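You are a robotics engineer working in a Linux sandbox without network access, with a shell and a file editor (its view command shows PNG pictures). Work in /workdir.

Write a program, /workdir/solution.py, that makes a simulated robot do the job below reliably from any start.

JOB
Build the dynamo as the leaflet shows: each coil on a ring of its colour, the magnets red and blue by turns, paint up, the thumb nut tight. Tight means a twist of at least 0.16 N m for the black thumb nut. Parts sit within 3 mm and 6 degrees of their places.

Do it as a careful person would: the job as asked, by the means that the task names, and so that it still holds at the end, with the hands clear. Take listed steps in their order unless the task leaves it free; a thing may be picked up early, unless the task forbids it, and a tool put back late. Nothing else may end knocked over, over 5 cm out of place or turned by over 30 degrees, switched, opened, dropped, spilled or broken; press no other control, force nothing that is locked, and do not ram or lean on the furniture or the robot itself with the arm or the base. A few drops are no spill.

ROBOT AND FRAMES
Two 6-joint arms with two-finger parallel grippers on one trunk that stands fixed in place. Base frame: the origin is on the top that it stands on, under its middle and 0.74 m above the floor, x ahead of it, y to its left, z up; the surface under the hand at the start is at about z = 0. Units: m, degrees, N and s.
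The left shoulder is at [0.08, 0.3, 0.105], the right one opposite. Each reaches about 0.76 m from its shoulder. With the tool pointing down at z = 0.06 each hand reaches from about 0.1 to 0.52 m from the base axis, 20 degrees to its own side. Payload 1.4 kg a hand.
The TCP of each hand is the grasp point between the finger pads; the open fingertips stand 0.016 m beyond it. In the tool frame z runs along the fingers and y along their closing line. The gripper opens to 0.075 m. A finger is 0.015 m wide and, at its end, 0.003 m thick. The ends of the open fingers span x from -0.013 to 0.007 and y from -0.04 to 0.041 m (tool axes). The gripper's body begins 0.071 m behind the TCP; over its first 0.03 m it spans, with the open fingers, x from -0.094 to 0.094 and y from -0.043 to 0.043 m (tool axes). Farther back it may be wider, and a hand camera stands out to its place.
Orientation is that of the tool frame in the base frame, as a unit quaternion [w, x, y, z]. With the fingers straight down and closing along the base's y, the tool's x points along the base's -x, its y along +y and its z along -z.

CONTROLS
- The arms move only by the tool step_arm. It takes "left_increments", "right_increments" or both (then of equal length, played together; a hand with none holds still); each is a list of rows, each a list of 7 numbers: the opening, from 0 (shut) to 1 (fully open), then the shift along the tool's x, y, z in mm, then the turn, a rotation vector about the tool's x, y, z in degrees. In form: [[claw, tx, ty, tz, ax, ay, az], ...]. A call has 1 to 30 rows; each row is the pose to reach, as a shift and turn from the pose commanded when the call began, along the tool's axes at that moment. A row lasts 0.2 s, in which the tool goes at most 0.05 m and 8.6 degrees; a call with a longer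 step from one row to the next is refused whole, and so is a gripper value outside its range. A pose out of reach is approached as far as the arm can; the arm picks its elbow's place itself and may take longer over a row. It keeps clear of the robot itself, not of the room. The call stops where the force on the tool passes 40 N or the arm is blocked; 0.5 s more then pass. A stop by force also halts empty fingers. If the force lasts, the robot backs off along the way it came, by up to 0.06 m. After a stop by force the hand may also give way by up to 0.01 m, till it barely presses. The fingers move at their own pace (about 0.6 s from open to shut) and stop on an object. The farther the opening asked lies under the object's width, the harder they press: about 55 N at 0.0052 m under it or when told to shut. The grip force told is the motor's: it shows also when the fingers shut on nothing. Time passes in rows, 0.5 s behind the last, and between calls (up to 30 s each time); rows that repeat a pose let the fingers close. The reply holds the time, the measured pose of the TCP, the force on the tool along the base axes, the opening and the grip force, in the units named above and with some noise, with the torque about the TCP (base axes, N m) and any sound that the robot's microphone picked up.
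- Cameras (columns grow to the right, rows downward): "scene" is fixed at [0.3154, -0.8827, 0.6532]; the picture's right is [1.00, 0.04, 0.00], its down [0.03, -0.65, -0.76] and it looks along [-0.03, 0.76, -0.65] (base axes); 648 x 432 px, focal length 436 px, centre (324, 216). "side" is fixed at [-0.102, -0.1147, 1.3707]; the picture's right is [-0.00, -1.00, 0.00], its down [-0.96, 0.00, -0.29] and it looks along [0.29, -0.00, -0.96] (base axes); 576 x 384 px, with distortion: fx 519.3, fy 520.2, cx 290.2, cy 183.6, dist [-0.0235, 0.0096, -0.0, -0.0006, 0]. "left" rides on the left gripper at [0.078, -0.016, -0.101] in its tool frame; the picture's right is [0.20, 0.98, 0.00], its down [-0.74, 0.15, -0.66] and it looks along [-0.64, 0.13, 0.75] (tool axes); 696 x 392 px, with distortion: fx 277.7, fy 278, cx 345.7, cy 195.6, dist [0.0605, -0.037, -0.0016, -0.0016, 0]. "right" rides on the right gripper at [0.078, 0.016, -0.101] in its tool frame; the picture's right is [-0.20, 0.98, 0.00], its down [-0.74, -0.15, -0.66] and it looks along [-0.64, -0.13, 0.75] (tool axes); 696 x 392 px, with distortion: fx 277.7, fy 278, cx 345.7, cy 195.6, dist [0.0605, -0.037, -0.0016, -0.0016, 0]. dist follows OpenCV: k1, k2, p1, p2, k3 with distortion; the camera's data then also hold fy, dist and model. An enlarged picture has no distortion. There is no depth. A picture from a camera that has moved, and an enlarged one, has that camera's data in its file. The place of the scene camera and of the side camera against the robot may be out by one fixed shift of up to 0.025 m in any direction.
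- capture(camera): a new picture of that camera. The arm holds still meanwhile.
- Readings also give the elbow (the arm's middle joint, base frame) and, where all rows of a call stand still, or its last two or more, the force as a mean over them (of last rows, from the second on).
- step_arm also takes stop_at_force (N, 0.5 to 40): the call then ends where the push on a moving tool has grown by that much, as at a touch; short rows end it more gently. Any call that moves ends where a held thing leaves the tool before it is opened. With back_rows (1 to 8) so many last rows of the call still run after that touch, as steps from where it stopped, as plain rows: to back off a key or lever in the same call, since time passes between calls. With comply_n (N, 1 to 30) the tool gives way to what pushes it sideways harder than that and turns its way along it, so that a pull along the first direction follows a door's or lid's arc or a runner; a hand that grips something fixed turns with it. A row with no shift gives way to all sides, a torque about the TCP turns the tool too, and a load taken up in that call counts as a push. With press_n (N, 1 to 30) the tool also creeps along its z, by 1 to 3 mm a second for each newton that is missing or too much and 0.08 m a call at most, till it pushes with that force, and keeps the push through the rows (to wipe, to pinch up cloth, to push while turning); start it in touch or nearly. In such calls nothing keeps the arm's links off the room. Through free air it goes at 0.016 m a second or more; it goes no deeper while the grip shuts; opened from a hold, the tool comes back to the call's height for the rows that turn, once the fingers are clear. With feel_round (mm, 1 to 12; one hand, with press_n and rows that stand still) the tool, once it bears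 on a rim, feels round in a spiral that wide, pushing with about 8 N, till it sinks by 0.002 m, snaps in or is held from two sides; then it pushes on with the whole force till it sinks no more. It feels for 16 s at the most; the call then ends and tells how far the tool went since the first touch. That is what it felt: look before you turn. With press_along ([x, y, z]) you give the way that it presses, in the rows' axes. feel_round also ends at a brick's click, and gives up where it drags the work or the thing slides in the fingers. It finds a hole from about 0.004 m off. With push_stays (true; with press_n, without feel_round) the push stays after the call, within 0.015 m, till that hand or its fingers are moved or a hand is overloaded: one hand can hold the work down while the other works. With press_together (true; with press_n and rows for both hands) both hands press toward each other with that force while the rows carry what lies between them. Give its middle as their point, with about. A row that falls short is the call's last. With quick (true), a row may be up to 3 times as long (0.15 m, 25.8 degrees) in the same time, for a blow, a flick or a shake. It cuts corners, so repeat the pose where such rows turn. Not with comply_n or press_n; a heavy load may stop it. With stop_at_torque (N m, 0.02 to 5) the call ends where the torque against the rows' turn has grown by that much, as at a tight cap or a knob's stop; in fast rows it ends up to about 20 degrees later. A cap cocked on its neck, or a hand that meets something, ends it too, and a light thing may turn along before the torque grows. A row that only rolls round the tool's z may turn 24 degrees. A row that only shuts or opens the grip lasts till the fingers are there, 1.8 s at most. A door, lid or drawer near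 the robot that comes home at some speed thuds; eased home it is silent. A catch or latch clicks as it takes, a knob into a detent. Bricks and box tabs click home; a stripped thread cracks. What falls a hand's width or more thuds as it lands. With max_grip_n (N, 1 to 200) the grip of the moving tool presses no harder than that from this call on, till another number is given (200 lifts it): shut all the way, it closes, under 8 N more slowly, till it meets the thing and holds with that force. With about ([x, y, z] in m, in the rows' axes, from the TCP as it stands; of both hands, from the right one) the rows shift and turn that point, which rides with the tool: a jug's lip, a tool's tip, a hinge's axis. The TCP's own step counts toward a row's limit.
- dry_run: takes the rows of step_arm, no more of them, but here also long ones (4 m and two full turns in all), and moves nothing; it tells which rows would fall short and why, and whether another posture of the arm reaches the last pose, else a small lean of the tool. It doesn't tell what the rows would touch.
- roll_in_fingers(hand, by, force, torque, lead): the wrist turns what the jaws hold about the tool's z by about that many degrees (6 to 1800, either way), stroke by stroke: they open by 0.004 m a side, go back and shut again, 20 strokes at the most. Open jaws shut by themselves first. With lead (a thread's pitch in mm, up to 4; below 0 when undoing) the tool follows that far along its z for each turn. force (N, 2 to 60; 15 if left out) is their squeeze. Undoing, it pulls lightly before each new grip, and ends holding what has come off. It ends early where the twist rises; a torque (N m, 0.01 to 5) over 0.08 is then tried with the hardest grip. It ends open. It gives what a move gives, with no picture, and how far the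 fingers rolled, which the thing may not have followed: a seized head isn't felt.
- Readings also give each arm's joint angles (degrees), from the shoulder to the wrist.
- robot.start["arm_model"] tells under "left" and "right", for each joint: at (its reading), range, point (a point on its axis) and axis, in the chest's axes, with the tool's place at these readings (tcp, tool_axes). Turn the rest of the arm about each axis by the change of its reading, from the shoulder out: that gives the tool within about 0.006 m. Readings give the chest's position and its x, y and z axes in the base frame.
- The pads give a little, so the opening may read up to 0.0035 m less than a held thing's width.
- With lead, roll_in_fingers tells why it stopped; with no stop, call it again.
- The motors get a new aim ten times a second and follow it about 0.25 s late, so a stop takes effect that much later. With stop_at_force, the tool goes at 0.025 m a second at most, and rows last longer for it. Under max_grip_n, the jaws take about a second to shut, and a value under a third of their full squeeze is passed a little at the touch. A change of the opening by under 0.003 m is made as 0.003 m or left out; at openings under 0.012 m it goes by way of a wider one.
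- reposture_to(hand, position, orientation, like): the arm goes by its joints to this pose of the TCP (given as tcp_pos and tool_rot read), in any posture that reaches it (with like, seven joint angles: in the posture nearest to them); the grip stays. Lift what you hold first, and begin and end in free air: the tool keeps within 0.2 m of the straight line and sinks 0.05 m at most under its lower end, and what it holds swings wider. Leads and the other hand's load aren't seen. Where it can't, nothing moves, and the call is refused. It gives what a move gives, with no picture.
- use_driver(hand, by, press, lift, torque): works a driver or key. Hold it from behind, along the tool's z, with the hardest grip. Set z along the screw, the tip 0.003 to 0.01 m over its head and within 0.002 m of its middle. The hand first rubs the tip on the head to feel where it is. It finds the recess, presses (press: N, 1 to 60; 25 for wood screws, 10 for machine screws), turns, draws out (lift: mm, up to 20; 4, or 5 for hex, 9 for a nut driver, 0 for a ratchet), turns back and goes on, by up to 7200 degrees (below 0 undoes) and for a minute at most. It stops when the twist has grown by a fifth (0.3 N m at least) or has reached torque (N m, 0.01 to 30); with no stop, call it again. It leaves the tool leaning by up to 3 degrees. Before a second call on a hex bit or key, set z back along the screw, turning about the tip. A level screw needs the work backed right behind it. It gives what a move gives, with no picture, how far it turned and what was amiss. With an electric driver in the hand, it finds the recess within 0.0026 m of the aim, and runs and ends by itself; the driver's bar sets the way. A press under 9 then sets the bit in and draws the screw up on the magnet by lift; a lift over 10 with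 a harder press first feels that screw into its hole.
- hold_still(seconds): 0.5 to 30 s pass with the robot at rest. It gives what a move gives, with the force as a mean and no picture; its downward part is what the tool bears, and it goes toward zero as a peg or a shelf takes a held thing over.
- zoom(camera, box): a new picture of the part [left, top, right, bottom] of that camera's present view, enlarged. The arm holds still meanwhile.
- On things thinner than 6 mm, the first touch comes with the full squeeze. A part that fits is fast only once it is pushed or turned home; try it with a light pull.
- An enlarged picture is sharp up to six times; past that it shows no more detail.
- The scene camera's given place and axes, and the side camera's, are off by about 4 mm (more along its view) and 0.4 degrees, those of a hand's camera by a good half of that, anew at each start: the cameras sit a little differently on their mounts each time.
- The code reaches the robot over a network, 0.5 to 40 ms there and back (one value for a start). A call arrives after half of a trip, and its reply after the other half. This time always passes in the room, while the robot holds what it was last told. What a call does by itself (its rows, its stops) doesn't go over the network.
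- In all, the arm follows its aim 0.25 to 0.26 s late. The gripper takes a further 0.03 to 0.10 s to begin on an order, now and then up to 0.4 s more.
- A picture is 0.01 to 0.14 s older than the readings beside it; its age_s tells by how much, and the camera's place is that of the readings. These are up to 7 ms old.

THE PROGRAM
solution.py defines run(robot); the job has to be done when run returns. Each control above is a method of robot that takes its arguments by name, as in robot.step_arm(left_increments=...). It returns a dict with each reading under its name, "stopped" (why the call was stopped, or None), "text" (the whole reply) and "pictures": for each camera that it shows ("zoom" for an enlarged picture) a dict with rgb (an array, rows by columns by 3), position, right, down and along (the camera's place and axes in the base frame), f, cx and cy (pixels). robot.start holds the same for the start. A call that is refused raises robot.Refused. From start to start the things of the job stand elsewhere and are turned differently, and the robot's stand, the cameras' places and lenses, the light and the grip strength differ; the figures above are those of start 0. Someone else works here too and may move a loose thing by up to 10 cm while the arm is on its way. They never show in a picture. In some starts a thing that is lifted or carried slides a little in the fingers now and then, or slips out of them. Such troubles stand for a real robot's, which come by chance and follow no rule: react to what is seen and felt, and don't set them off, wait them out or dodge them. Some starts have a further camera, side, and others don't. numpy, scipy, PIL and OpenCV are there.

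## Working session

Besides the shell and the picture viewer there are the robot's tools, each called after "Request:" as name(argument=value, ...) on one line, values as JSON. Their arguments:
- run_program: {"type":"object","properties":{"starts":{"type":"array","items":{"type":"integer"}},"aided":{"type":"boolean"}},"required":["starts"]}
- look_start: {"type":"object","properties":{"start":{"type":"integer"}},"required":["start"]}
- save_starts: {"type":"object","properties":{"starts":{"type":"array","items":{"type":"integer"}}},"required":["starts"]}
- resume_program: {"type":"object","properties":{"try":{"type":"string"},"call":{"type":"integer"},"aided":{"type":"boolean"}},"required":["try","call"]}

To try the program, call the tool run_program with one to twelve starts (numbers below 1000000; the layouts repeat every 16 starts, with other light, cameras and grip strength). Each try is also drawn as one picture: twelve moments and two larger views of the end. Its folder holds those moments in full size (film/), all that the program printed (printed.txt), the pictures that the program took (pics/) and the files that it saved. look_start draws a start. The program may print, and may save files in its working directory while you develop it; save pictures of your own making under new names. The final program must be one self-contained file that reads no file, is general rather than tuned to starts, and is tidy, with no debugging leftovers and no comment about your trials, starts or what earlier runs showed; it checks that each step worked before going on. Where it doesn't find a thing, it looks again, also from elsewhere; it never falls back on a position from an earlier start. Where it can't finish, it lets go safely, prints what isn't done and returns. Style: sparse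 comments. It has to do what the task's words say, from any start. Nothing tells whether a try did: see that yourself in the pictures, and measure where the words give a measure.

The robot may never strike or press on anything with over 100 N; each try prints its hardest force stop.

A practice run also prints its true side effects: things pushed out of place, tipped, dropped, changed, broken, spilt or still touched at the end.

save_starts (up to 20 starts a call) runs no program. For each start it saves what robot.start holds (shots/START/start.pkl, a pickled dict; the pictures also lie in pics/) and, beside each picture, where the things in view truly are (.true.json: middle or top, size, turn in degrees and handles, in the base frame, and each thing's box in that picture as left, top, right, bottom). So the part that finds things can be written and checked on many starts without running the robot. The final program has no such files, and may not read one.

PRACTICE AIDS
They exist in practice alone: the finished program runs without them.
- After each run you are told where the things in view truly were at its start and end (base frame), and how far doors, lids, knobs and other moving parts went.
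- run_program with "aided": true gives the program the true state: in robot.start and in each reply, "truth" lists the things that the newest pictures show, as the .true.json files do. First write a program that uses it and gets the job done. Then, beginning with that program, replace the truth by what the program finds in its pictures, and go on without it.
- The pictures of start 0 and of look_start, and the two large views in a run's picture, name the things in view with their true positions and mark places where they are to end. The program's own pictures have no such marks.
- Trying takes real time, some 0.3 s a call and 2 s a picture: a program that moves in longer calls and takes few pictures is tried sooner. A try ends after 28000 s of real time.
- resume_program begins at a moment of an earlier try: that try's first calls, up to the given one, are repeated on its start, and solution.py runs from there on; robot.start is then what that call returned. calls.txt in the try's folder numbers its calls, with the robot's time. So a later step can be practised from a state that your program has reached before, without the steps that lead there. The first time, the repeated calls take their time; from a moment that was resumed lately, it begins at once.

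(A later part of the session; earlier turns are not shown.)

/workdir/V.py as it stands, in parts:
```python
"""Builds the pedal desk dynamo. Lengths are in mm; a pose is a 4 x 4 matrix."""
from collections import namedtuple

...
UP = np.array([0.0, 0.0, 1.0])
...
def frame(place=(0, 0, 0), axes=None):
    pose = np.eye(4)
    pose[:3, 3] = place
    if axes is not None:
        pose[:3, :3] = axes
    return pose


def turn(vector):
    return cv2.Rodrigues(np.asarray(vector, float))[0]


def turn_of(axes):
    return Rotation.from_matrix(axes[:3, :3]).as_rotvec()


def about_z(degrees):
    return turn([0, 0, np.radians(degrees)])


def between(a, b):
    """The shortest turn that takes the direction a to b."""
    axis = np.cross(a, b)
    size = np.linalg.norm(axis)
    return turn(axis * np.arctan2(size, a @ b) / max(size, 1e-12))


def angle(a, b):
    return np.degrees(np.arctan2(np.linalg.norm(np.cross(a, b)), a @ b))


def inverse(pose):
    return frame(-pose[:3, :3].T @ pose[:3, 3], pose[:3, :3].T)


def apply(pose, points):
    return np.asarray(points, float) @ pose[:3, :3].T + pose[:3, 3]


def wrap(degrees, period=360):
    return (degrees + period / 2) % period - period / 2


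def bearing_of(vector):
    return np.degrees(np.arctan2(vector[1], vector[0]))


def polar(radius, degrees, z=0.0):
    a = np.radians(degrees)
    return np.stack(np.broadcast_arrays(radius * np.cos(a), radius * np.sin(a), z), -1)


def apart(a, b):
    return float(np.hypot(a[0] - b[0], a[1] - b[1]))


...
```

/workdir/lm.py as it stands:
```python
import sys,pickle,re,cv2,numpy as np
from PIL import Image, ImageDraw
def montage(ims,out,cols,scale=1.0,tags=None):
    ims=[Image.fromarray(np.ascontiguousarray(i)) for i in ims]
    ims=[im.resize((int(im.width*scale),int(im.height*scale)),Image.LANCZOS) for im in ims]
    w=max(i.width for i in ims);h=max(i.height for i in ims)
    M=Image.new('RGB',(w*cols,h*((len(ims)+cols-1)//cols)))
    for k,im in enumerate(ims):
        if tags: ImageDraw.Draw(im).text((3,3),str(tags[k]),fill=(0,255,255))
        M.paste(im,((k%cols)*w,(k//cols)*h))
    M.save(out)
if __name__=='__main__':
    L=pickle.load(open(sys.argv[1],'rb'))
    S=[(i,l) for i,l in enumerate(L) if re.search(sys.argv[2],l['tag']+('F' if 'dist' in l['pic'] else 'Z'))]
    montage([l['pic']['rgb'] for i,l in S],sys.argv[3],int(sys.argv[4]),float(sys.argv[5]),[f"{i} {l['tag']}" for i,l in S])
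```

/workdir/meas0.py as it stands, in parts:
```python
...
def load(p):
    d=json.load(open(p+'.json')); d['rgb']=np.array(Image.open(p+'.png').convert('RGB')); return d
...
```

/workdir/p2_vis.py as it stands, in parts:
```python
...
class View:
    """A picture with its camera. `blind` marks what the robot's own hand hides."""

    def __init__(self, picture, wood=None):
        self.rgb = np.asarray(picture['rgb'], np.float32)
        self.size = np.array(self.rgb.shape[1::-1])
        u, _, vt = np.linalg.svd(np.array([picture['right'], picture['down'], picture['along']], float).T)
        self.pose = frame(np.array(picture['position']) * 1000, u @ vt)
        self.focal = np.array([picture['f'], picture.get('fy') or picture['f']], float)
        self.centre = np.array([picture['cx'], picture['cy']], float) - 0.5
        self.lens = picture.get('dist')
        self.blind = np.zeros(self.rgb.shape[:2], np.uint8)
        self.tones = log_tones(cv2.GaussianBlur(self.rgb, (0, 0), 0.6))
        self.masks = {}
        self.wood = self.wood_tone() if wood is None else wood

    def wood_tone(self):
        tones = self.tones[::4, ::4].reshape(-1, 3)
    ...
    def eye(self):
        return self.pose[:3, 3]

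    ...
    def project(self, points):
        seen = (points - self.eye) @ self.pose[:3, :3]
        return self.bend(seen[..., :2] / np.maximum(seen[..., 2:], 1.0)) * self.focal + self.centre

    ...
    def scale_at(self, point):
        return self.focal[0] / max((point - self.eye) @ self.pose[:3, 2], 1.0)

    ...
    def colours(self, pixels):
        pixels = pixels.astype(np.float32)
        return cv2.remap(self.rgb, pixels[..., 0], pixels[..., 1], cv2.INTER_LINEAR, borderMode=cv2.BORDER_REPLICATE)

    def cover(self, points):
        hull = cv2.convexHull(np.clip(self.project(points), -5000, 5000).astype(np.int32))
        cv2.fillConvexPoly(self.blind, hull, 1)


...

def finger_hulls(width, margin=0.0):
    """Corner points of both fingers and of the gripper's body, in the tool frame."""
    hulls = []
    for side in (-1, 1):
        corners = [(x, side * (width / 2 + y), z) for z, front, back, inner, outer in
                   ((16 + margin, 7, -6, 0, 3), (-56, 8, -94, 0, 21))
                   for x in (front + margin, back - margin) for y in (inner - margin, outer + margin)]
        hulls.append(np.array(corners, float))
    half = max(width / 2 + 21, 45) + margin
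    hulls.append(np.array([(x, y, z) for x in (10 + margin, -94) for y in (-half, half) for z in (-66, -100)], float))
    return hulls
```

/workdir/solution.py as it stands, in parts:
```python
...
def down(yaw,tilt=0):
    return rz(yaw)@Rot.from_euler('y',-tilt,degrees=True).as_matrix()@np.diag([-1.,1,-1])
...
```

```bash
cd /workdir
python3 - <<'E'
s=open('p2_vis.py').read()
i=s.index('def finger_hulls')
s=s[:i].rstrip()+'\n'
s=s.replace('''    """A picture with its camera. `blind` marks what the robot's own hand hides."""

    def __init__(self, picture, wood=None):
        self.rgb = np.asarray(picture['rgb'], np.float32)
        self.size = np.array(self.rgb.shape[1::-1])
        u, _, vt = np.linalg.svd(np.array([picture['right'], picture['down'], picture['along']], float).T)
        self.pose = frame(np.array(picture['position']) * 1000, u @ vt)
''','''    """A picture with its camera. `blind` marks what the robot's own hand hides."""

    def __init__(self, picture, wood=None):
        self.rgb = np.asarray(picture['rgb'], np.float32)
        self.size = np.array(self.rgb.shape[1::-1])
        u, _, vt = np.linalg.svd(np.array([picture['right'], picture['down'], picture['along']], float).T)
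        self.pose = frame(np.array(picture['position']) * 1000, u @ vt)
        self.reading, self.width = None, 0.0
''')
open('p2_vis.py','w').write(s)
E
cat > p3_arm.py <<'E'
FLIP = np.diag([-1.0, 1.0, -1.0])
TIP, FULL_WIDTH = 16.0, 75.0
UPPER_ARM, FOREARM = 264.0, 252.2
Posture = namedtuple('Posture', 'points axes spare')


def pointing_down(yaw, lean=0.0):
    """Tool axes with the fingers down. The camera looks toward `yaw`; `lean` tips the fingers that way."""
    return about_z(yaw) @ turn([0, -np.radians(lean), 0]) @ FLIP


def finger_section(z):
    """The back edge and the thickness of a finger at this place along the tool."""
    return np.interp(z, (-56, 10, TIP), (-94, -10, -6)), np.interp(z, (-56, -8, TIP), (27, 7.2, 3))


def hand_hulls(width, behind=-94.0):
    """Convex pieces of the hand as its camera sees it, in the tool frame, cut off at x = `behind`."""
    hulls = []
    for side in (-1, 1):
        for levels in ((TIP, 10, -8), (-8, -62)):
            hulls.append([(x, side * (width / 2 + y), z) for z in levels
                          for x in (7, max(finger_section(z)[0], behind)) for y in (0, finger_section(z)[1])])
    half = max(width / 2 + 30, 50)
    hulls.append([(x, y, z) for x in (12, -94) for y in (-half, half) for z in (-60, -100)])
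    return [np.array(hull, float) for hull in hulls]


@lru_cache(None)
def hand_points(width):
    """Points all over the fingers, the gripper's body, its camera and the wrist, in the tool frame."""
    points = []
    for z in np.linspace(TIP, -56, 13):
        back, thick = finger_section(z)
        for x in np.linspace(7, back, 2 + int((7 - back) / 12)):
            points += [(x, side * (width / 2 + thick), z) for side in (-1, 1)]
        points += [(x, side * width / 2, z) for x in (7, back) for side in (-1, 1)]
    half = max(width / 2 + 27, 45)
    points += [(x, y, -62) for x in np.linspace(-94, 12, 8) for y in np.linspace(-half, half, 9)]
    points += [(x, y, -75) for x in np.linspace(25, 100, 6) for y in np.linspace(-42, 42, 6)]
    rings = [polar(45, np.arange(0, 360, 30), z) - (43, 0, 0) for z in (-130, -200, -270)]
    return np.vstack([points] + rings)


class Arm:
    """One arm. `tool` is where the hand truly is: the reading, corrected by the joints' offsets."""

    def __init__(self, robot, name):
        self.robot, self.name = robot, name
        start = robot.start
        self.base = (np.array(start['chest position']) + start['arm_model'][name]['point'][0] * np.array([1, 1, 0]))
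        self.base *= 1000
        self.offsets = np.zeros(6)
        self.note(start)
        self.opening = self.width
        self.wide = View(start['pictures'][name])
        self.mount = inverse(self.reading) @ self.wide.pose
        self.wood = None
        self.load = None

    def note(self, reply):
        w, x, y, z = reply[self.name + '_tool_rot']
        self.reading = frame(np.array(reply[self.name + '_tcp_pos']) * 1000,
                             Rotation.from_quat([x, y, z, w]).as_matrix())
        self.width = reply[self.name + '_grip_width'] * 1000
        self.force = np.array(reply[self.name + '_ft_force'])
        self.stopped = reply['stopped']
        return reply

    def posture(self, pose):
        """The joints' axes at a pose of the tool, and the degrees left to the nearest joint limit."""
        cross = apply(pose, (-43.5, 0, -166.6))
        heading = bearing_of(cross - self.base)
        out, side, along = polar(1, heading), polar(1, heading + 90), pose[:3, 2]
        link = along - (along @ side) * side
        link /= np.linalg.norm(link)
        shoulder, wrist = self.base + 20 * out, cross - 74 * link
        span = np.linalg.norm(wrist - shoulder)

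        def pitch(vector):
            return np.degrees(np.arctan2(vector @ out, vector[2]))

        spread = (UPPER_ARM ** 2 + span ** 2 - FOREARM ** 2) / (2 * UPPER_ARM * span)
        upper = pitch(wrist - shoulder) - np.degrees(np.arccos(np.clip(spread, -1, 1)))
        elbow = shoulder + turn(side * np.radians(upper)) @ UP * UPPER_ARM
        fore = pitch(wrist - elbow) + 13.8
        rock = np.cross(side, link)
        spare = min(88 - abs(wrap(pitch(link) - fore)), 175 - fore + upper, fore - upper - 35,
                    118 - angle(rock, pose[:3, 0]))
        return Posture(np.array([self.base, shoulder, elbow, wrist, cross, cross]),
                       np.array([UP, side, side, side, rock, along]), spare)

    def bent(self, pose, offsets):
        points, axes, _ = self.posture(pose)
        for point, axis, offset in zip(points[::-1], axes[::-1], offsets[::-1]):
            twist = turn(axis * offset)
            pose = frame(point - twist @ point, twist) @ pose
        return pose

    @property
    def tool(self):
        return self.bent(self.reading, self.offsets)

    def spare(self, pose):
        return self.posture(self.bent(pose, -self.offsets)).spare

    def within_reach(self, pose):
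        """The pose, leaned outward as far as the wrist needs."""
        side = polar(1, bearing_of(pose[:3, 3] - self.base) + 90)
        for lean in range(0, 40, 2):
            leaned = frame(pose[:3, 3], turn(-side * np.radians(lean)) @ pose[:3, :3])
            if self.spare(leaned) > 2:
                return leaned
        return pose

    def stance(self, pose):
        """A pose as bearing, radius and height about the base, then roll and tilt."""
        axes = pose[:3, :3] @ FLIP
        tilt = between(UP, axes[:, 2])
        yaw = bearing_of((tilt.T @ axes)[:, 0])
        heading = bearing_of(pose[:3, 3] - self.base)
        return np.array([heading, apart(pose[:3, 3], self.base), pose[2, 3], wrap(yaw - heading),
                         *(about_z(-heading) @ turn_of(tilt))[:2]])

    def pose_at(self, stance):
        heading, radius, z, roll, *tilt = stance
        place = polar(radius, heading, z) + self.base * (1, 1, 0)
        return frame(place, about_z(heading) @ turn([*tilt, 0]) @ pointing_down(roll))

    def rows(self, poses):
        back = inverse(self.reading)
        steps = [back @ self.bent(pose, -self.offsets) for pose in poses]
        return [[self.opening / FULL_WIDTH, *step[:3, 3].tolist(), *np.degrees(turn_of(step)).tolist()]
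                for step in steps]

    def send(self, rows, **options):
        return self.note(self.robot.step_arm(**{self.name + '_increments': rows}, **options))

    def stay(self, count=1, **options):
        return self.send([[self.opening / FULL_WIDTH, 0, 0, 0, 0, 0, 0]] * count, **options)

    def follow(self, corners, pace=40.0, **options):
        """Goes smoothly along a chain of poses, at most `pace` mm a row."""
        corners = [self.tool] + list(corners)
        steps = [inverse(a) @ b for a, b in zip(corners, corners[1:])]
        lengths = [max(np.linalg.norm(step[:3, 3]) / pace, np.degrees(np.linalg.norm(turn_of(step))) / 7.5, 1e-6)
                   for step in steps]
        marks = np.append(0, np.cumsum(lengths))
        count = int(np.ceil(marks[-1] + min(marks[-1], 2)))
        speeds = np.minimum(np.minimum(np.arange(count) + 1, count - np.arange(count)), 3.0)
        while marks[-1] * speeds.max() / speeds.sum() > 1:
            speeds = np.insert(speeds, len(speeds) // 2, speeds.max())
        poses = []
        for mark in np.cumsum(speeds) / speeds.sum() * marks[-1]:
            k = min(np.searchsorted(marks, mark) - 1, len(steps) - 1)
            share = (mark - marks[k]) / lengths[k]
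            poses.append(corners[k] @ frame(steps[k][:3, 3] * share, turn(turn_of(steps[k]) * share)))
        for chunk in np.array_split(poses, 1 + (len(poses) - 1) // 23):
            self.send(self.rows(chunk), **options)
            if self.stopped:
                break

    def settle(self, goal, within=0.8, tries=2):
        for _ in range(tries):
            miss = inverse(self.tool) @ goal
            if self.stopped or np.linalg.norm([*miss[:3, 3], *turn_of(miss) * 100]) < within:
                break
            self.follow([goal], 15.0)

    def aim(self, view):
        """Sets the view's camera from the present calibration; gives the change."""
        before, tool = view.pose, self.bent(view.reading, self.offsets)
        view.pose = tool @ self.mount
        return view.pose @ inverse(before)

    def look(self, points=None):
        """A picture of the hand camera: all of it, or enlarged round the points."""
        if points is None:
            view = View(self.robot.capture(camera=self.name)['pictures'][self.name], self.wood)
        else:
            self.wide.pose = self.tool @ self.mount
            size = self.wide.size
            pixels = np.clip(self.wide.project(np.asarray(points, float)), 0, size)
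            low, high = pixels.min(0), pixels.max(0)
            half = size * np.clip(((high - low) / size).max(), 0.19, 1.0) / 2
            middle = np.clip((low + high) / 2, half, size - half)
            box = np.rint([*(middle - half), *(middle + half)]).astype(int).tolist()
            view = View(self.robot.zoom(camera=self.name, box=box)['pictures']['zoom'], self.wood)
        view.reading, view.width = self.reading, self.width
        self.aim(view)
        self.mask_hand(view)
        return view

    def mask_hand(self, view, behind=-94.0):
        tool = view.pose @ inverse(self.mount)
        view.blind[:] = 0
        for hull in hand_hulls(view.width, behind):
            view.cover(apply(tool, hull))
        grow = 1 + 2 * int(np.ceil(0.6 * view.scale_at(tool[:3, 3])))
        view.blind = cv2.dilate(view.blind, np.ones((grow, grow), np.uint8))

    def find_fingertips(self):
        """Corrects the camera's place on the hand by the outline of the open fingers."""
        points, ways = [], []
        for side in (-1, 1):
            for z in np.linspace(13, -5, 10):
                points.append((7, side * (self.width / 2 + finger_section(z)[1]), z))
                ways.append((0, side, 0))
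            points += [(7, side * (self.width / 2 + y), TIP) for y in (1.5, 2.0)] * 2
            ways += [(0, 0, 1)] * 4
        points, ways = np.array(points), np.array(ways)
        view = self.look(apply(self.tool, [(7, y, z) for y in (-52, 52) for z in (-12, 30)]))
        view.pose = self.mount.copy()
        for reach in (7.0, 4.0, 2.0, 1.0, 1.0):
            steps = np.arange(-reach, reach, 0.05)
            light = view.colours(view.project(points[:, None] + steps[None, :, None] * ways[:, None])).sum(-1)
            rise = np.gradient(cv2.GaussianBlur(light, (0, 1), 4), axis=1)
            clear = rise.max(1) > 2.5
            if reach > 5:
                clear &= ways[:, 2] == 0
            edges = points + steps[rise.argmax(1), None] * ways
            run = np.where(ways[:, 2:] > 0, (0, 1, 0), ways * 0.175 - (0, 0, 1))
            normals = np.cross(points - view.eye, run)
            normals /= np.linalg.norm(normals, axis=1, keepdims=True)
            misses, shift = ((points - edges) * normals).sum(1), np.zeros(3)
            for _ in range(6):
                weight = clear / (1 + ((misses - normals @ shift) / (reach / 5)) ** 2)
                shift = np.linalg.solve(normals.T @ (normals * weight[:, None]) + 0.002 * np.eye(3),
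                                        normals.T @ (misses * weight))
            view.pose[:3, 3] += shift
        if weight.mean() < 0.7 or weight[ways[:, 2] > 0].mean() < 0.3:
            return False
        self.mount = view.pose
        return True
E
sed -i 's/^from collections import namedtuple/from collections import namedtuple\nfrom functools import lru_cache/' p1_geo.py
cat > dev.py <<'E'
# ---- development logger (not part of the final program)
import pickle as _pk, time as _tm, traceback as _tb
_LOG, _REC, _N = [], [], [0]
np.set_printoptions(precision=2, suppress=True, linewidth=200)
def say(*a):
    _LOG.append(f'[{_N[0]}] ' + ' '.join(str(np.round(x, 2)) if isinstance(x, (float, np.floating, np.ndarray)) else str(x) for x in a))
class _Rec:
    def __init__(s, robot):
        s._r = robot; s.start = robot.start; s.Refused = robot.Refused
    def __getattr__(s, name):
        f = getattr(s._r, name)
        def call(**kw):
            t = _tm.time()
            try: r = f(**kw)
            except s._r.Refused as e:
                say('REFUSED', name, e); _REC.append((name, kw, str(e))); raise
            _N[0] += 1
            _REC.append((name, kw, {k: ({c: {**p, 'rgb': cv2.imencode('.webp', np.asarray(p['rgb']), [cv2.IMWRITE_WEBP_QUALITY, 101])[1]} for c, p in v.items()} if k == 'pictures' else v) for k, v in r.items()}))
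            if name not in ('capture', 'zoom', 'dry_run'):
                h = kw.get('hand') or ('left' if 'left_increments' in kw else 'right'); rows = kw.get(h + '_increments') or [[0] * 7]
                say('   ', name[:4], h[0], len(rows), np.array(rows[-1]), {k: (np.round(v, 2).tolist()) for k, v in kw.items() if 'incre' not in k and k != 'hand'} or '', '->', np.array(r[h + '_tcp_pos']) * 1000, 'F', np.array(r[h + '_ft_force']), 'w', r[h + '_grip_width'] * 1000, 't', r['clock'], r['stopped'] or '',
                    ' | '.join(l for l in r['text'].split('\n') if not l.startswith(('left_', 'right_', 'chest', 'clock'))))
            return r
        return call
_run = run
def run(robot):
    try: _run(robot if getattr(robot, 'replay', 0) is True else _Rec(robot))
    except Exception: print(_tb.format_exc()); say(_tb.format_exc())
    finally:
        if getattr(robot, 'replay', 0) is not True:
            open('log.txt', 'w').write('\n'.join(_LOG) + '\n'); _pk.dump((robot.start, _REC), open('rec.pkl', 'wb'))
E
cat > build.py <<'E'
import sys,glob
parts=[open(f).read().strip('\n') for f in sorted(glob.glob('p[0-9]_*.py'))]
base='\n\n\n'.join(parts)+'\n'
open('V.py','w').write(base)
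open('solution.py','w').write(base+''.join('\n\n'+open(f).read() for f in sys.argv[1:]))
E
cat > x_survey.py <<'E'
def run(robot):
    arms={n:Arm(robot,n) for n in ('right','left')}
    for n,heads in (('right',(-35,-5,25,55)),('left',(-60,-30))):
        a=arms[n]
        def go(st):
            s0=a.stance(a.tool); st=np.array(st,float)
            a.follow([a.within_reach(a.pose_at(s0+(st-s0)*k)) for k in np.linspace(0,1,12)[1:]])
            say('miss',a.stance(a.tool)-st,a.spare(a.tool))
        for k,hd in enumerate(heads):
            go((hd,290,140,90,0,0)); a.look()
            m=a.mount.copy(); ok=a.find_fingertips(); say('tips',ok,a.mount[:3,3]-m[:3,3])
        if n=='right':
            for st in ((55,100,30,0,0,0),(55,100,30,100,0,0),(55,140,30,0,0,0),(100,260,30,0,0,0),(100,300,30,0,0,0),(0,500,30,0,0,0)):
                r=robot.dry_run(right_increments=a.rows([a.pose_at(st)])); say('dry',st,a.spare(a.pose_at(st)),{k:v for k,v in r.items()})
        go((0,250,140,0,0,0))
E
python3 build.py x_survey.py dev.py && python3 - <<'E'
import pickle,numpy as np
from V import *
class R: start=pickle.load(open('shots/0/start.pkl','rb'))
a=Arm(R,'left'); p=a.posture(a.reading); print(np.round(p.points,1),p.spare, a.stance(a.reading))
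a.offsets=np.radians([1,2,-2,3,2,1]); print(np.abs(a.bent(a.tool,-a.offsets)-a.reading).max(), np.abs(a.pose_at(a.stance(a.tool))-a.tool).max(), len(hand_points(50)))
E
python3 -c "import cv2,numpy as np; x=np.random.randint(0,255,(20,20,3),np.uint8); print((cv2.imdecode(cv2.imencode('.webp',x,[cv2.IMWRITE_WEBP_QUALITY,101])[1],1)==x).all())"; df -h /workdir | tail -1
```

```text
[[ 60.1 299.9 104.9]
 [ 80.1 299.8 104.9]
 [191.1 299.4 344.4]
 [441.1 298.4 377.3]
 [441.4 298.4 303.3]
 [441.4 298.4 303.3]] 4.5517987880248825 [-4.57002434e-01  3.38510768e+02  1.36500000e+02  6.86185247e-01
 -5.95975957e-03 -4.05963142e-03]
1.7053025658242404e-13 4.440892098500626e-16 356
True
/dev/vda        252G  1.8G   80G   3% /
```

Request:
run_program(starts=[0,1,2,3,4,5,7,8])

```text
start 0: the program ran to its end; ended at 23 s after 26 calls; force stops 0; side effects: none; picture: runs/006_start0/film.png
truly, at the start (base frame, m): yellow coil middle [0.455, 0.011, 0.009], turned -109.0 degrees; green coil middle [0.138, 0.037, 0.009], turned -83.0 degrees; white coil middle [0.326, 0.027, 0.009], turned -138.0 degrees; yellow coil middle [0.25, 0.015, 0.009], turned -117.0 degrees; green coil middle [0.329, 0.281, 0.009], turned 31.0 degrees; white coil middle [0.318, 0.163, 0.009], turned -109.0 degrees; brass shaft sleeve middle [0.438, 0.072, 0.012], turned 59.0 degrees; rotor bearing middle [0.45, -0.062, 0.005], turned 171.0 degrees; magnet rotor middle [0.407, -0.324, 0.013], turned -93.0 degrees; rotor bearing middle [0.384, 0.144, 0.005], turned 4.0 degrees; red rotor magnet middle [0.289, -0.238, 0.008], turned -66.0 degrees; blue rotor magnet middle [0.265, -0.305, 0.008], turned -143.0 degrees; red rotor magnet middle [0.178, -0.18, 0.008], turned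 11.0 degrees; blue rotor magnet middle [0.278, -0.402, 0.008], turned 86.0 degrees; black thumb nut middle [0.311, -0.54, 0.008], turned -101.0 degrees; stator plate middle [0.303, -0.11, 0.037], turned -90.0 degrees
truly, at the end (base frame, m): yellow coil middle [0.455, 0.011, 0.009], turned -109.0 degrees; green coil middle [0.138, 0.037, 0.009], turned -83.0 degrees; white coil middle [0.326, 0.027, 0.009], turned -138.0 degrees; yellow coil middle [0.25, 0.015, 0.009], turned -117.0 degrees; green coil middle [0.329, 0.281, 0.009], turned 31.0 degrees; white coil middle [0.318, 0.163, 0.009], turned -109.0 degrees; brass shaft sleeve middle [0.438, 0.072, 0.012], turned 59.0 degrees; rotor bearing middle [0.45, -0.062, 0.005], turned 171.0 degrees; magnet rotor middle [0.407, -0.324, 0.013], turned -93.0 degrees; rotor bearing middle [0.384, 0.144, 0.005], turned 4.0 degrees; red rotor magnet middle [0.289, -0.238, 0.008], turned -66.0 degrees; blue rotor magnet middle [0.265, -0.305, 0.008], turned -143.0 degrees; red rotor magnet middle [0.178, -0.18, 0.008], turned 11.0 degrees; blue rotor magnet middle [0.278, -0.402, 0.008], turned 86.0 degrees; black thumb nut middle [0.311, -0.54, 0.008], turned -101.0 degrees; stator plate middle [0.303, -0.11, 0.037], turned -90.0 degrees

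start 1: the program ran to its end; ended at 23 s after 26 calls; force stops 0; side effects: none; picture: runs/006_start1/film.png
truly, at the start (base frame, m): yellow coil middle [0.415, 0.022, 0.009], turned 95.0 degrees; green coil middle [0.076, -0.08, 0.009], turned -87.0 degrees; yellow coil middle [0.307, 0.146, 0.009], turned 68.0 degrees; green coil middle [0.379, 0.158, 0.009], turned 134.0 degrees; white coil middle [0.157, -0.062, 0.009], turned 100.0 degrees; brass shaft sleeve middle [0.21, 0.005, 0.012], turned 74.0 degrees; rotor bearing middle [0.503, 0.092, 0.005], turned 106.0 degrees; magnet rotor middle [0.402, -0.419, 0.013], turned 22.0 degrees; rotor bearing middle [0.478, 0.022, 0.005], turned 3.0 degrees; red rotor magnet middle [0.179, -0.283, 0.008], turned -132.0 degrees; blue rotor magnet middle [0.152, -0.367, 0.008], turned -174.0 degrees; red rotor magnet middle [0.205, -0.432, 0.008], turned -122.0 degrees; blue rotor magnet middle [0.246, -0.517, 0.008], turned 40.0 degrees; black thumb nut middle [0.269, -0.449, 0.008], turned -79.0 degrees; stator plate middle [0.303, -0.21, 0.037], turned -90.0 degrees; dynamo leaflet middle [0.619, -0.154, 0.133], turned -91.0 degrees
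truly, at the end (base frame, m): yellow coil middle [0.415, 0.022, 0.009], turned 95.0 degrees; green coil middle [0.076, -0.08, 0.009], turned -87.0 degrees; white coil middle [0.286, -0.057, 0.009], turned 102.0 degrees; yellow coil middle [0.307, 0.146, 0.009], turned 68.0 degrees; green coil middle [0.379, 0.158, 0.009], turned 134.0 degrees; white coil middle [0.157, -0.062, 0.009], turned 100.0 degrees; brass shaft sleeve middle [0.21, 0.005, 0.012], turned 74.0 degrees; rotor bearing middle [0.503, 0.092, 0.005], turned 106.0 degrees; magnet rotor middle [0.402, -0.419, 0.013], turned 22.0 degrees; rotor bearing middle [0.478, 0.022, 0.005], turned 3.0 degrees; red rotor magnet middle [0.179, -0.283, 0.008], turned -132.0 degrees; blue rotor magnet middle [0.152, -0.367, 0.008], turned -174.0 degrees; red rotor magnet middle [0.205, -0.432, 0.008], turned -122.0 degrees; blue rotor magnet middle [0.246, -0.517, 0.008], turned 40.0 degrees; black thumb nut middle [0.269, -0.449, 0.008], turned -79.0 degrees; stator plate middle [0.303, -0.21, 0.037], turned -90.0 degrees

start 2: the program ran to its end; ended at 0 s after 1 calls; force stops 0; side effects: none; picture: runs/006_start2/film.png
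truly, at the start (base frame, m): yellow coil middle [0.306, 0.261, 0.009], turned -94.0 degrees; green coil middle [0.128, 0.127, 0.009], turned -74.0 degrees; white coil middle [0.344, 0.176, 0.009], turned -111.0 degrees; yellow coil middle [0.33, 0.395, 0.009], turned 99.0 degrees; green coil middle [0.208, 0.392, 0.009], turned -68.0 degrees; white coil middle [0.199, 0.251, 0.009], turned 13.0 degrees; brass shaft sleeve middle [0.285, 0.199, 0.012], turned 160.0 degrees; rotor bearing middle [0.418, 0.202, 0.005], turned 69.0 degrees; magnet rotor middle [0.357, -0.144, 0.013], turned -172.0 degrees; rotor bearing middle [0.428, 0.325, 0.005], turned -172.0 degrees; red rotor magnet middle [0.077, 0.018, 0.008], turned -24.0 degrees; blue rotor magnet middle [0.039, -0.154, 0.008], turned 140.0 degrees; red rotor magnet middle [0.141, -0.165, 0.008], turned 174.0 degrees; blue rotor magnet middle [0.224, -0.232, 0.008], turned -154.0 degrees; black thumb nut middle [0.364, -0.319, 0.008], turned 155.0 degrees; dynamo leaflet middle [0.566, 0.132, 0.133], turned -90.0 degrees
truly, at the end (base frame, m): yellow coil middle [0.306, 0.261, 0.009], turned -94.0 degrees; green coil middle [0.128, 0.127, 0.009], turned -74.0 degrees; white coil middle [0.344, 0.176, 0.009], turned -111.0 degrees; yellow coil middle [0.33, 0.395, 0.009], turned 99.0 degrees; green coil middle [0.208, 0.392, 0.009], turned -68.0 degrees; white coil middle [0.199, 0.251, 0.009], turned 13.0 degrees; brass shaft sleeve middle [0.285, 0.199, 0.012], turned 160.0 degrees; rotor bearing middle [0.418, 0.202, 0.005], turned 69.0 degrees; magnet rotor middle [0.357, -0.144, 0.013], turned -172.0 degrees; rotor bearing middle [0.428, 0.325, 0.005], turned -172.0 degrees; red rotor magnet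 middle [0.077, 0.018, 0.008], turned -24.0 degrees; blue rotor magnet middle [0.039, -0.154, 0.008], turned 140.0 degrees; red rotor magnet middle [0.141, -0.165, 0.008], turned 174.0 degrees; blue rotor magnet middle [0.224, -0.232, 0.008], turned -154.0 degrees; black thumb nut middle [0.364, -0.319, 0.008], turned 155.0 degrees; dynamo leaflet middle [0.566, 0.132, 0.133], turned -90.0 degrees
Traceback (most recent call last):
  File "solution.py", line 646, in run
    try: _run(robot if getattr(robot, 'replay', 0) is True else _Rec(robot))
         ~~~~^^^^^^^^^^^^^^^^^^^^^^^^^^^^^^^^^^^^^^^^^^^^^^^^^^^^^^^^^^^^^^^
  File "solution.py", line 612, in run
    go((hd,290,140,90,0,0)); a.look()
    ~~^^^^^^^^^^^^^^^^^^^^^
  File "solution.py", line 609, in go
    a.follow([a.within_reach(a.pose_at(s0+(st-s0)*k)) for k in np.linspace(0,1,12)[1:]])
    ~~~~~~~~^^^^^^^^^^^^^^^^^^^^^^^^^^^^^^^^^^^^^^^^^^^^^^^^^^^^^^^^^^^^^^^^^^^^^^^^^^^^
  File "solution.py", line 525, in follow
    self.send(self.rows(chunk), **options)
    ~~~~~~~~~^^^^^^^^^^^^^^^^^^^^^^^^^^^^^
  File "solution.py", line 503, in send
    return self.note(self.robot.step_arm(**{self.name + '_increments': rows}, **options))
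                     ~~~~~~~~~~~~~~~~~~~^^^^^^^^^^^^^^^^^^^^^^^^^^^^^^^^^^^^^^^^^^^^^^^^
  File "solution.py", line 633, in call
    try: r = f(**kw)
             ~^^^^^^
Refused: 1.0013333333333332 is not a number from 0 to 1

start 3: the program ran to its end; ended at 0 s after 1 calls; force stops 0; side effects: none; picture: runs/006_start3/film.png
truly, at the start (base frame, m): yellow coil middle [0.433, 0.118, 0.009], turned -109.0 degrees; green coil middle [0.256, 0.087, 0.009], turned -14.0 degrees; white coil middle [0.466, 0.017, 0.009], turned -63.0 degrees; yellow coil middle [0.117, 0.141, 0.009], turned 3.0 degrees; green coil middle [0.33, 0.063, 0.009], turned -94.0 degrees; white coil middle [0.171, -0.03, 0.009], turned -149.0 degrees; brass shaft sleeve middle [0.402, 0.206, 0.012], turned 147.0 degrees; rotor bearing middle [0.464, 0.18, 0.005], turned -40.0 degrees; magnet rotor middle [0.393, -0.375, 0.013], turned 176.0 degrees; rotor bearing middle [0.322, 0.141, 0.005], turned 51.0 degrees; red rotor magnet middle [0.162, -0.106, 0.008], turned -74.0 degrees; blue rotor magnet middle [0.263, -0.276, 0.008], turned -80.0 degrees; red rotor magnet middle [0.061, -0.153, 0.008], turned 38.0 degrees; blue rotor magnet middle [0.192, -0.423, 0.008], turned -165.0 degrees; black thumb nut middle [0.441, -0.5, 0.008], turned -18.0 degrees; stator plate middle [0.303, -0.11, 0.037], turned -90.0 degrees
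truly, at the end (base frame, m): yellow coil middle [0.433, 0.118, 0.009], turned -109.0 degrees; green coil middle [0.256, 0.087, 0.009], turned -14.0 degrees; white coil middle [0.466, 0.017, 0.009], turned -63.0 degrees; yellow coil middle [0.117, 0.141, 0.009], turned 3.0 degrees; green coil middle [0.33, 0.063, 0.009], turned -94.0 degrees; white coil middle [0.171, -0.03, 0.009], turned -149.0 degrees; brass shaft sleeve middle [0.402, 0.206, 0.012], turned 147.0 degrees; rotor bearing middle [0.464, 0.18, 0.005], turned -40.0 degrees; magnet rotor middle [0.393, -0.375, 0.013], turned 176.0 degrees; rotor bearing middle [0.322, 0.141, 0.005], turned 51.0 degrees; red rotor magnet middle [0.162, -0.106, 0.008], turned -74.0 degrees; blue rotor magnet middle [0.263, -0.276, 0.008], turned -80.0 degrees; red rotor magnet middle [0.061, -0.153, 0.008], turned 38.0 degrees; blue rotor magnet middle [0.192, -0.423, 0.008], turned -165.0 degrees; black thumb nut middle [0.441, -0.5, 0.008], turned -18.0 degrees; stator plate middle [0.303, -0.11, 0.037], turned -90.0 degrees
Traceback (most recent call last):
  File "solution.py", line 646, in run
    try: _run(robot if getattr(robot, 'replay', 0) is True else _Rec(robot))
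         ~~~~^^^^^^^^^^^^^^^^^^^^^^^^^^^^^^^^^^^^^^^^^^^^^^^^^^^^^^^^^^^^^^^
  File "solution.py", line 612, in run
    go((hd,290,140,90,0,0)); a.look()
    ~~^^^^^^^^^^^^^^^^^^^^^
  File "solution.py", line 609, in go
    a.follow([a.within_reach(a.pose_at(s0+(st-s0)*k)) for k in np.linspace(0,1,12)[1:]])
    ~~~~~~~~^^^^^^^^^^^^^^^^^^^^^^^^^^^^^^^^^^^^^^^^^^^^^^^^^^^^^^^^^^^^^^^^^^^^^^^^^^^^
  File "solution.py", line 525, in follow
    self.send(self.rows(chunk), **options)
    ~~~~~~~~~^^^^^^^^^^^^^^^^^^^^^^^^^^^^^
  File "solution.py", line 503, in send
    return self.note(self.robot.step_arm(**{self.name + '_increments': rows}, **options))
                     ~~~~~~~~~~~~~~~~~~~^^^^^^^^^^^^^^^^^^^^^^^^^^^^^^^^^^^^^^^^^^^^^^^^
  File "solution.py", line 633, in call
    try: r = f(**kw)
             ~^^^^^^
Refused: 1.0013333333333332 is not a number from 0 to 1

start 4: the program ran to its end; ended at 23 s after 26 calls; force stops 0; side effects: none; picture: runs/006_start4/film.png
truly, at the start (base frame, m): yellow coil middle [0.319, 0.317, 0.009], turned -89.0 degrees; green coil middle [0.174, 0.134, 0.009], turned -94.0 degrees; white coil middle [0.448, 0.179, 0.009], turned 55.0 degrees; yellow coil middle [0.222, 0.365, 0.009], turned 63.0 degrees; green coil middle [0.403, 0.378, 0.009], turned -98.0 degrees; white coil middle [0.24, 0.268, 0.009], turned 51.0 degrees; brass shaft sleeve middle [0.142, 0.397, 0.012], turned -95.0 degrees; rotor bearing middle [0.58, 0.365, 0.005], turned 88.0 degrees; magnet rotor middle [0.392, -0.103, 0.013], turned -97.0 degrees; rotor bearing middle [0.444, 0.035, 0.005], turned -175.0 degrees; red rotor magnet middle [0.134, 0.008, 0.008], turned -71.0 degrees; blue rotor magnet middle [0.275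, -0.159, 0.008], turned -19.0 degrees; red rotor magnet middle [0.194, -0.091, 0.008], turned -16.0 degrees; blue rotor magnet middle [0.238, -0.258, 0.008], turned 150.0 degrees; black thumb nut middle [0.31, -0.351, 0.008], turned 8.0 degrees; stator plate middle [0.303, 0.09, 0.037], turned -90.0 degrees
truly, at the end (base frame, m): yellow coil middle [0.319, 0.317, 0.009], turned -89.0 degrees; green coil middle [0.174, 0.134, 0.009], turned -94.0 degrees; white coil middle [0.448, 0.179, 0.009], turned 55.0 degrees; yellow coil middle [0.222, 0.365, 0.009], turned 63.0 degrees; green coil middle [0.403, 0.378, 0.009], turned -98.0 degrees; white coil middle [0.24, 0.268, 0.009], turned 51.0 degrees; brass shaft sleeve middle [0.142, 0.397, 0.012], turned -95.0 degrees; rotor bearing middle [0.58, 0.365, 0.005], turned 88.0 degrees; magnet rotor middle [0.392, -0.103, 0.013], turned -97.0 degrees; rotor bearing middle [0.444, 0.035, 0.005], turned -175.0 degrees; red rotor magnet middle [0.134, 0.008, 0.008], turned -71.0 degrees; blue rotor magnet middle [0.275, -0.159, 0.008], turned -19.0 degrees; red rotor magnet middle [0.194, -0.091, 0.008], turned -16.0 degrees; blue rotor magnet middle [0.238, -0.258, 0.008], turned 150.0 degrees; black thumb nut middle [0.31, -0.351, 0.008], turned 8.0 degrees; stator plate middle [0.303, 0.09, 0.037], turned -90.0 degrees

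start 5: the program ran to its end; ended at 0 s after 1 calls; force stops 0; side effects: none; picture: runs/006_start5/film.png
truly, at the start (base frame, m): yellow coil middle [0.369, 0.324, 0.009], turned -140.0 degrees; green coil middle [0.122, 0.148, 0.009], turned -160.0 degrees; white coil middle [0.405, 0.258, 0.009], turned -104.0 degrees; yellow coil middle [0.192, 0.44, 0.009], turned 118.0 degrees; green coil middle [0.342, 0.392, 0.009], turned 162.0 degrees; white coil middle [0.179, 0.326, 0.009], turned -134.0 degrees; brass shaft sleeve middle [0.526, 0.369, 0.012], turned -125.0 degrees; rotor bearing middle [0.455, 0.168, 0.005], turned 63.0 degrees; magnet rotor middle [0.378, -0.149, 0.013], turned -91.0 degrees; rotor bearing middle [0.395, 0.476, 0.005], turned 73.0 degrees; red rotor magnet middle [0.205, -0.025, 0.008], turned -79.0 degrees; blue rotor magnet middle [0.188, -0.134, 0.008], turned -56.0 degrees; red rotor magnet middle [0.101, -0.026, 0.008], turned -41.0 degrees; blue rotor magnet middle [0.117, -0.222, 0.008], turned 117.0 degrees; black thumb nut middle [0.256, -0.26, 0.008], turned -91.0 degrees; stator plate middle [0.303, 0.09, 0.037], turned -90.0 degrees
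truly, at the end (base frame, m): yellow coil middle [0.369, 0.324, 0.009], turned -140.0 degrees; green coil middle [0.122, 0.148, 0.009], turned -160.0 degrees; white coil middle [0.405, 0.258, 0.009], turned -104.0 degrees; yellow coil middle [0.192, 0.44, 0.009], turned 118.0 degrees; green coil middle [0.342, 0.392, 0.009], turned 162.0 degrees; white coil middle [0.179, 0.326, 0.009], turned -134.0 degrees; brass shaft sleeve middle [0.526, 0.369, 0.012], turned -125.0 degrees; rotor bearing middle [0.455, 0.168, 0.005], turned 63.0 degrees; magnet rotor middle [0.378, -0.149, 0.013], turned -91.0 degrees; rotor bearing middle [0.395, 0.476, 0.005], turned 73.0 degrees; red rotor magnet middle [0.205, -0.025, 0.008], turned -79.0 degrees; blue rotor magnet middle [0.188, -0.134, 0.008], turned -56.0 degrees; red rotor magnet middle [0.101, -0.026, 0.008], turned -41.0 degrees; blue rotor magnet middle [0.117, -0.222, 0.008], turned 117.0 degrees; black thumb nut middle [0.256, -0.26, 0.008], turned -91.0 degrees; stator plate middle [0.303, 0.09, 0.037], turned -90.0 degrees
Traceback (most recent call last):
  File "solution.py", line 646, in run
    try: _run(robot if getattr(robot, 'replay', 0) is True else _Rec(robot))
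         ~~~~^^^^^^^^^^^^^^^^^^^^^^^^^^^^^^^^^^^^^^^^^^^^^^^^^^^^^^^^^^^^^^^
  File "solution.py", line 612, in run
    go((hd,290,140,90,0,0)); a.look()
    ~~^^^^^^^^^^^^^^^^^^^^^
  File "solution.py", line 609, in go
    a.follow([a.within_reach(a.pose_at(s0+(st-s0)*k)) for k in np.linspace(0,1,12)[1:]])
    ~~~~~~~~^^^^^^^^^^^^^^^^^^^^^^^^^^^^^^^^^^^^^^^^^^^^^^^^^^^^^^^^^^^^^^^^^^^^^^^^^^^^
  File "solution.py", line 525, in follow
    self.send(self.rows(chunk), **options)
    ~~~~~~~~~^^^^^^^^^^^^^^^^^^^^^^^^^^^^^
  File "solution.py", line 503, in send
    return self.note(self.robot.step_arm(**{self.name + '_increments': rows}, **options))
                     ~~~~~~~~~~~~~~~~~~~^^^^^^^^^^^^^^^^^^^^^^^^^^^^^^^^^^^^^^^^^^^^^^^^
  File "solution.py", line 633, in call
    try: r = f(**kw)
             ~^^^^^^
Refused: 1.0013333333333332 is not a number from 0 to 1

start 7: the program ran to its end; ended at 22 s after 26 calls; force stops 0; side effects: none; picture: runs/006_start7/film.png
truly, at the start (base frame, m): yellow coil middle [0.206, 0.108, 0.009], turned -78.0 degrees; green coil middle [0.147, 0.115, 0.009], turned -177.0 degrees; white coil middle [0.358, 0.076, 0.009], turned -93.0 degrees; yellow coil middle [0.242, 0.248, 0.009], turned -100.0 degrees; green coil middle [0.203, 0.344, 0.009], turned 82.0 degrees; white coil middle [0.36, 0.195, 0.009], turned -66.0 degrees; brass shaft sleeve middle [0.421, 0.009, 0.012], turned -79.0 degrees; rotor bearing middle [0.41, -0.07, 0.005], turned 77.0 degrees; magnet rotor middle [0.331, -0.282, 0.013], turned 1.0 degrees; rotor bearing middle [0.273, 0.123, 0.005], turned -62.0 degrees; red rotor magnet middle [0.065, -0.155, 0.008], turned 12.0 degrees; blue rotor magnet middle [0.181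, -0.318, 0.008], turned 68.0 degrees; red rotor magnet middle [0.139, -0.192, 0.008], turned 32.0 degrees; blue rotor magnet middle [0.206, -0.391, 0.008], turned -107.0 degrees; black thumb nut middle [0.296, -0.408, 0.008], turned 65.0 degrees; stator plate middle [0.253, -0.06, 0.037], turned -90.0 degrees
truly, at the end (base frame, m): yellow coil middle [0.206, 0.108, 0.009], turned -78.0 degrees; green coil middle [0.147, 0.115, 0.009], turned -177.0 degrees; white coil middle [0.358, 0.076, 0.009], turned -93.0 degrees; yellow coil middle [0.242, 0.248, 0.009], turned -100.0 degrees; green coil middle [0.203, 0.344, 0.009], turned 82.0 degrees; white coil middle [0.36, 0.195, 0.009], turned -66.0 degrees; brass shaft sleeve middle [0.421, 0.009, 0.012], turned -79.0 degrees; rotor bearing middle [0.41, -0.07, 0.005], turned 77.0 degrees; magnet rotor middle [0.331, -0.282, 0.013], turned 1.0 degrees; rotor bearing middle [0.273, 0.123, 0.005], turned -62.0 degrees; red rotor magnet middle [0.065, -0.155, 0.008], turned 12.0 degrees; blue rotor magnet middle [0.181, -0.318, 0.008], turned 68.0 degrees; red rotor magnet middle [0.139, -0.192, 0.008], turned 32.0 degrees; blue rotor magnet middle [0.206, -0.391, 0.008], turned -107.0 degrees; black thumb nut middle [0.296, -0.408, 0.008], turned 65.0 degrees; stator plate middle [0.253, -0.06, 0.037], turned -90.0 degrees

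start 8: the program ran to its end; ended at 0 s after 1 calls; force stops 0; side effects: none; picture: runs/006_start8/film.png
truly, at the start (base frame, m): yellow coil middle [0.366, 0.239, 0.009], turned -44.0 degrees; green coil middle [0.284, 0.132, 0.009], turned -121.0 degrees; white coil middle [0.442, 0.048, 0.009], turned -144.0 degrees; yellow coil middle [0.189, 0.374, 0.009], turned 57.0 degrees; green coil middle [0.508, 0.189, 0.009], turned 82.0 degrees; white coil middle [0.157, 0.199, 0.009], turned -29.0 degrees; brass shaft sleeve middle [0.418, 0.315, 0.012], turned -7.0 degrees; rotor bearing middle [0.428, 0.377, 0.005], turned 38.0 degrees; magnet rotor middle [0.405, -0.231, 0.013], turned -97.0 degrees; rotor bearing middle [0.098, 0.047, 0.005], turned -139.0 degrees; red rotor magnet middle [0.138, -0.07, 0.008], turned -94.0 degrees; blue rotor magnet middle [0.051, -0.1, 0.008], turned -94.0 degrees; red rotor magnet middle [0.217, -0.135, 0.008], turned -146.0 degrees; blue rotor magnet middle [0.34, -0.412, 0.008], turned 66.0 degrees; black thumb nut middle [0.404, -0.381, 0.008], turned -77.0 degrees; dynamo leaflet middle [0.605, -0.077, 0.133], turned -90.0 degrees
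truly, at the end (base frame, m): yellow coil middle [0.366, 0.239, 0.009], turned -44.0 degrees; green coil middle [0.284, 0.132, 0.009], turned -121.0 degrees; white coil middle [0.442, 0.048, 0.009], turned -144.0 degrees; yellow coil middle [0.189, 0.374, 0.009], turned 57.0 degrees; green coil middle [0.508, 0.189, 0.009], turned 82.0 degrees; white coil middle [0.157, 0.199, 0.009], turned -29.0 degrees; brass shaft sleeve middle [0.418, 0.315, 0.012], turned -7.0 degrees; rotor bearing middle [0.428, 0.377, 0.005], turned 38.0 degrees; magnet rotor middle [0.405, -0.231, 0.013], turned -97.0 degrees; rotor bearing middle [0.098, 0.047, 0.005], turned -139.0 degrees; red rotor magnet middle [0.138, -0.07, 0.008], turned -94.0 degrees; blue rotor magnet middle [0.051, -0.1, 0.008], turned -94.0 degrees; red rotor magnet middle [0.217, -0.135, 0.008], turned -146.0 degrees; blue rotor magnet middle [0.34, -0.412, 0.008], turned 66.0 degrees; black thumb nut middle [0.404, -0.381, 0.008], turned -77.0 degrees; dynamo leaflet middle [0.605, -0.077, 0.133], turned -90.0 degrees
Traceback (most recent call last):
  File "solution.py", line 646, in run
    try: _run(robot if getattr(robot, 'replay', 0) is True else _Rec(robot))
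         ~~~~^^^^^^^^^^^^^^^^^^^^^^^^^^^^^^^^^^^^^^^^^^^^^^^^^^^^^^^^^^^^^^^
  File "solution.py", line 612, in run
    go((hd,290,140,90,0,0)); a.look()
    ~~^^^^^^^^^^^^^^^^^^^^^
  File "solution.py", line 609, in go
    a.follow([a.within_reach(a.pose_at(s0+(st-s0)*k)) for k in np.linspace(0,1,12)[1:]])
    ~~~~~~~~^^^^^^^^^^^^^^^^^^^^^^^^^^^^^^^^^^^^^^^^^^^^^^^^^^^^^^^^^^^^^^^^^^^^^^^^^^^^
  File "solution.py", line 525, in follow
    self.send(self.rows(chunk), **options)
    ~~~~~~~~~^^^^^^^^^^^^^^^^^^^^^^^^^^^^^
  File "solution.py", line 503, in send
    return self.note(self.robot.step_arm(**{self.name + '_increments': rows}, **options))
                     ~~~~~~~~~~~~~~~~~~~^^^^^^^^^^^^^^^^^^^^^^^^^^^^^^^^^^^^^^^^^^^^^^^^
  File "solution.py", line 633, in call
    try: r = f(**kw)
             ~^^^^^^
Refused: 1.0013333333333332 is not a number from 0 to 1
```

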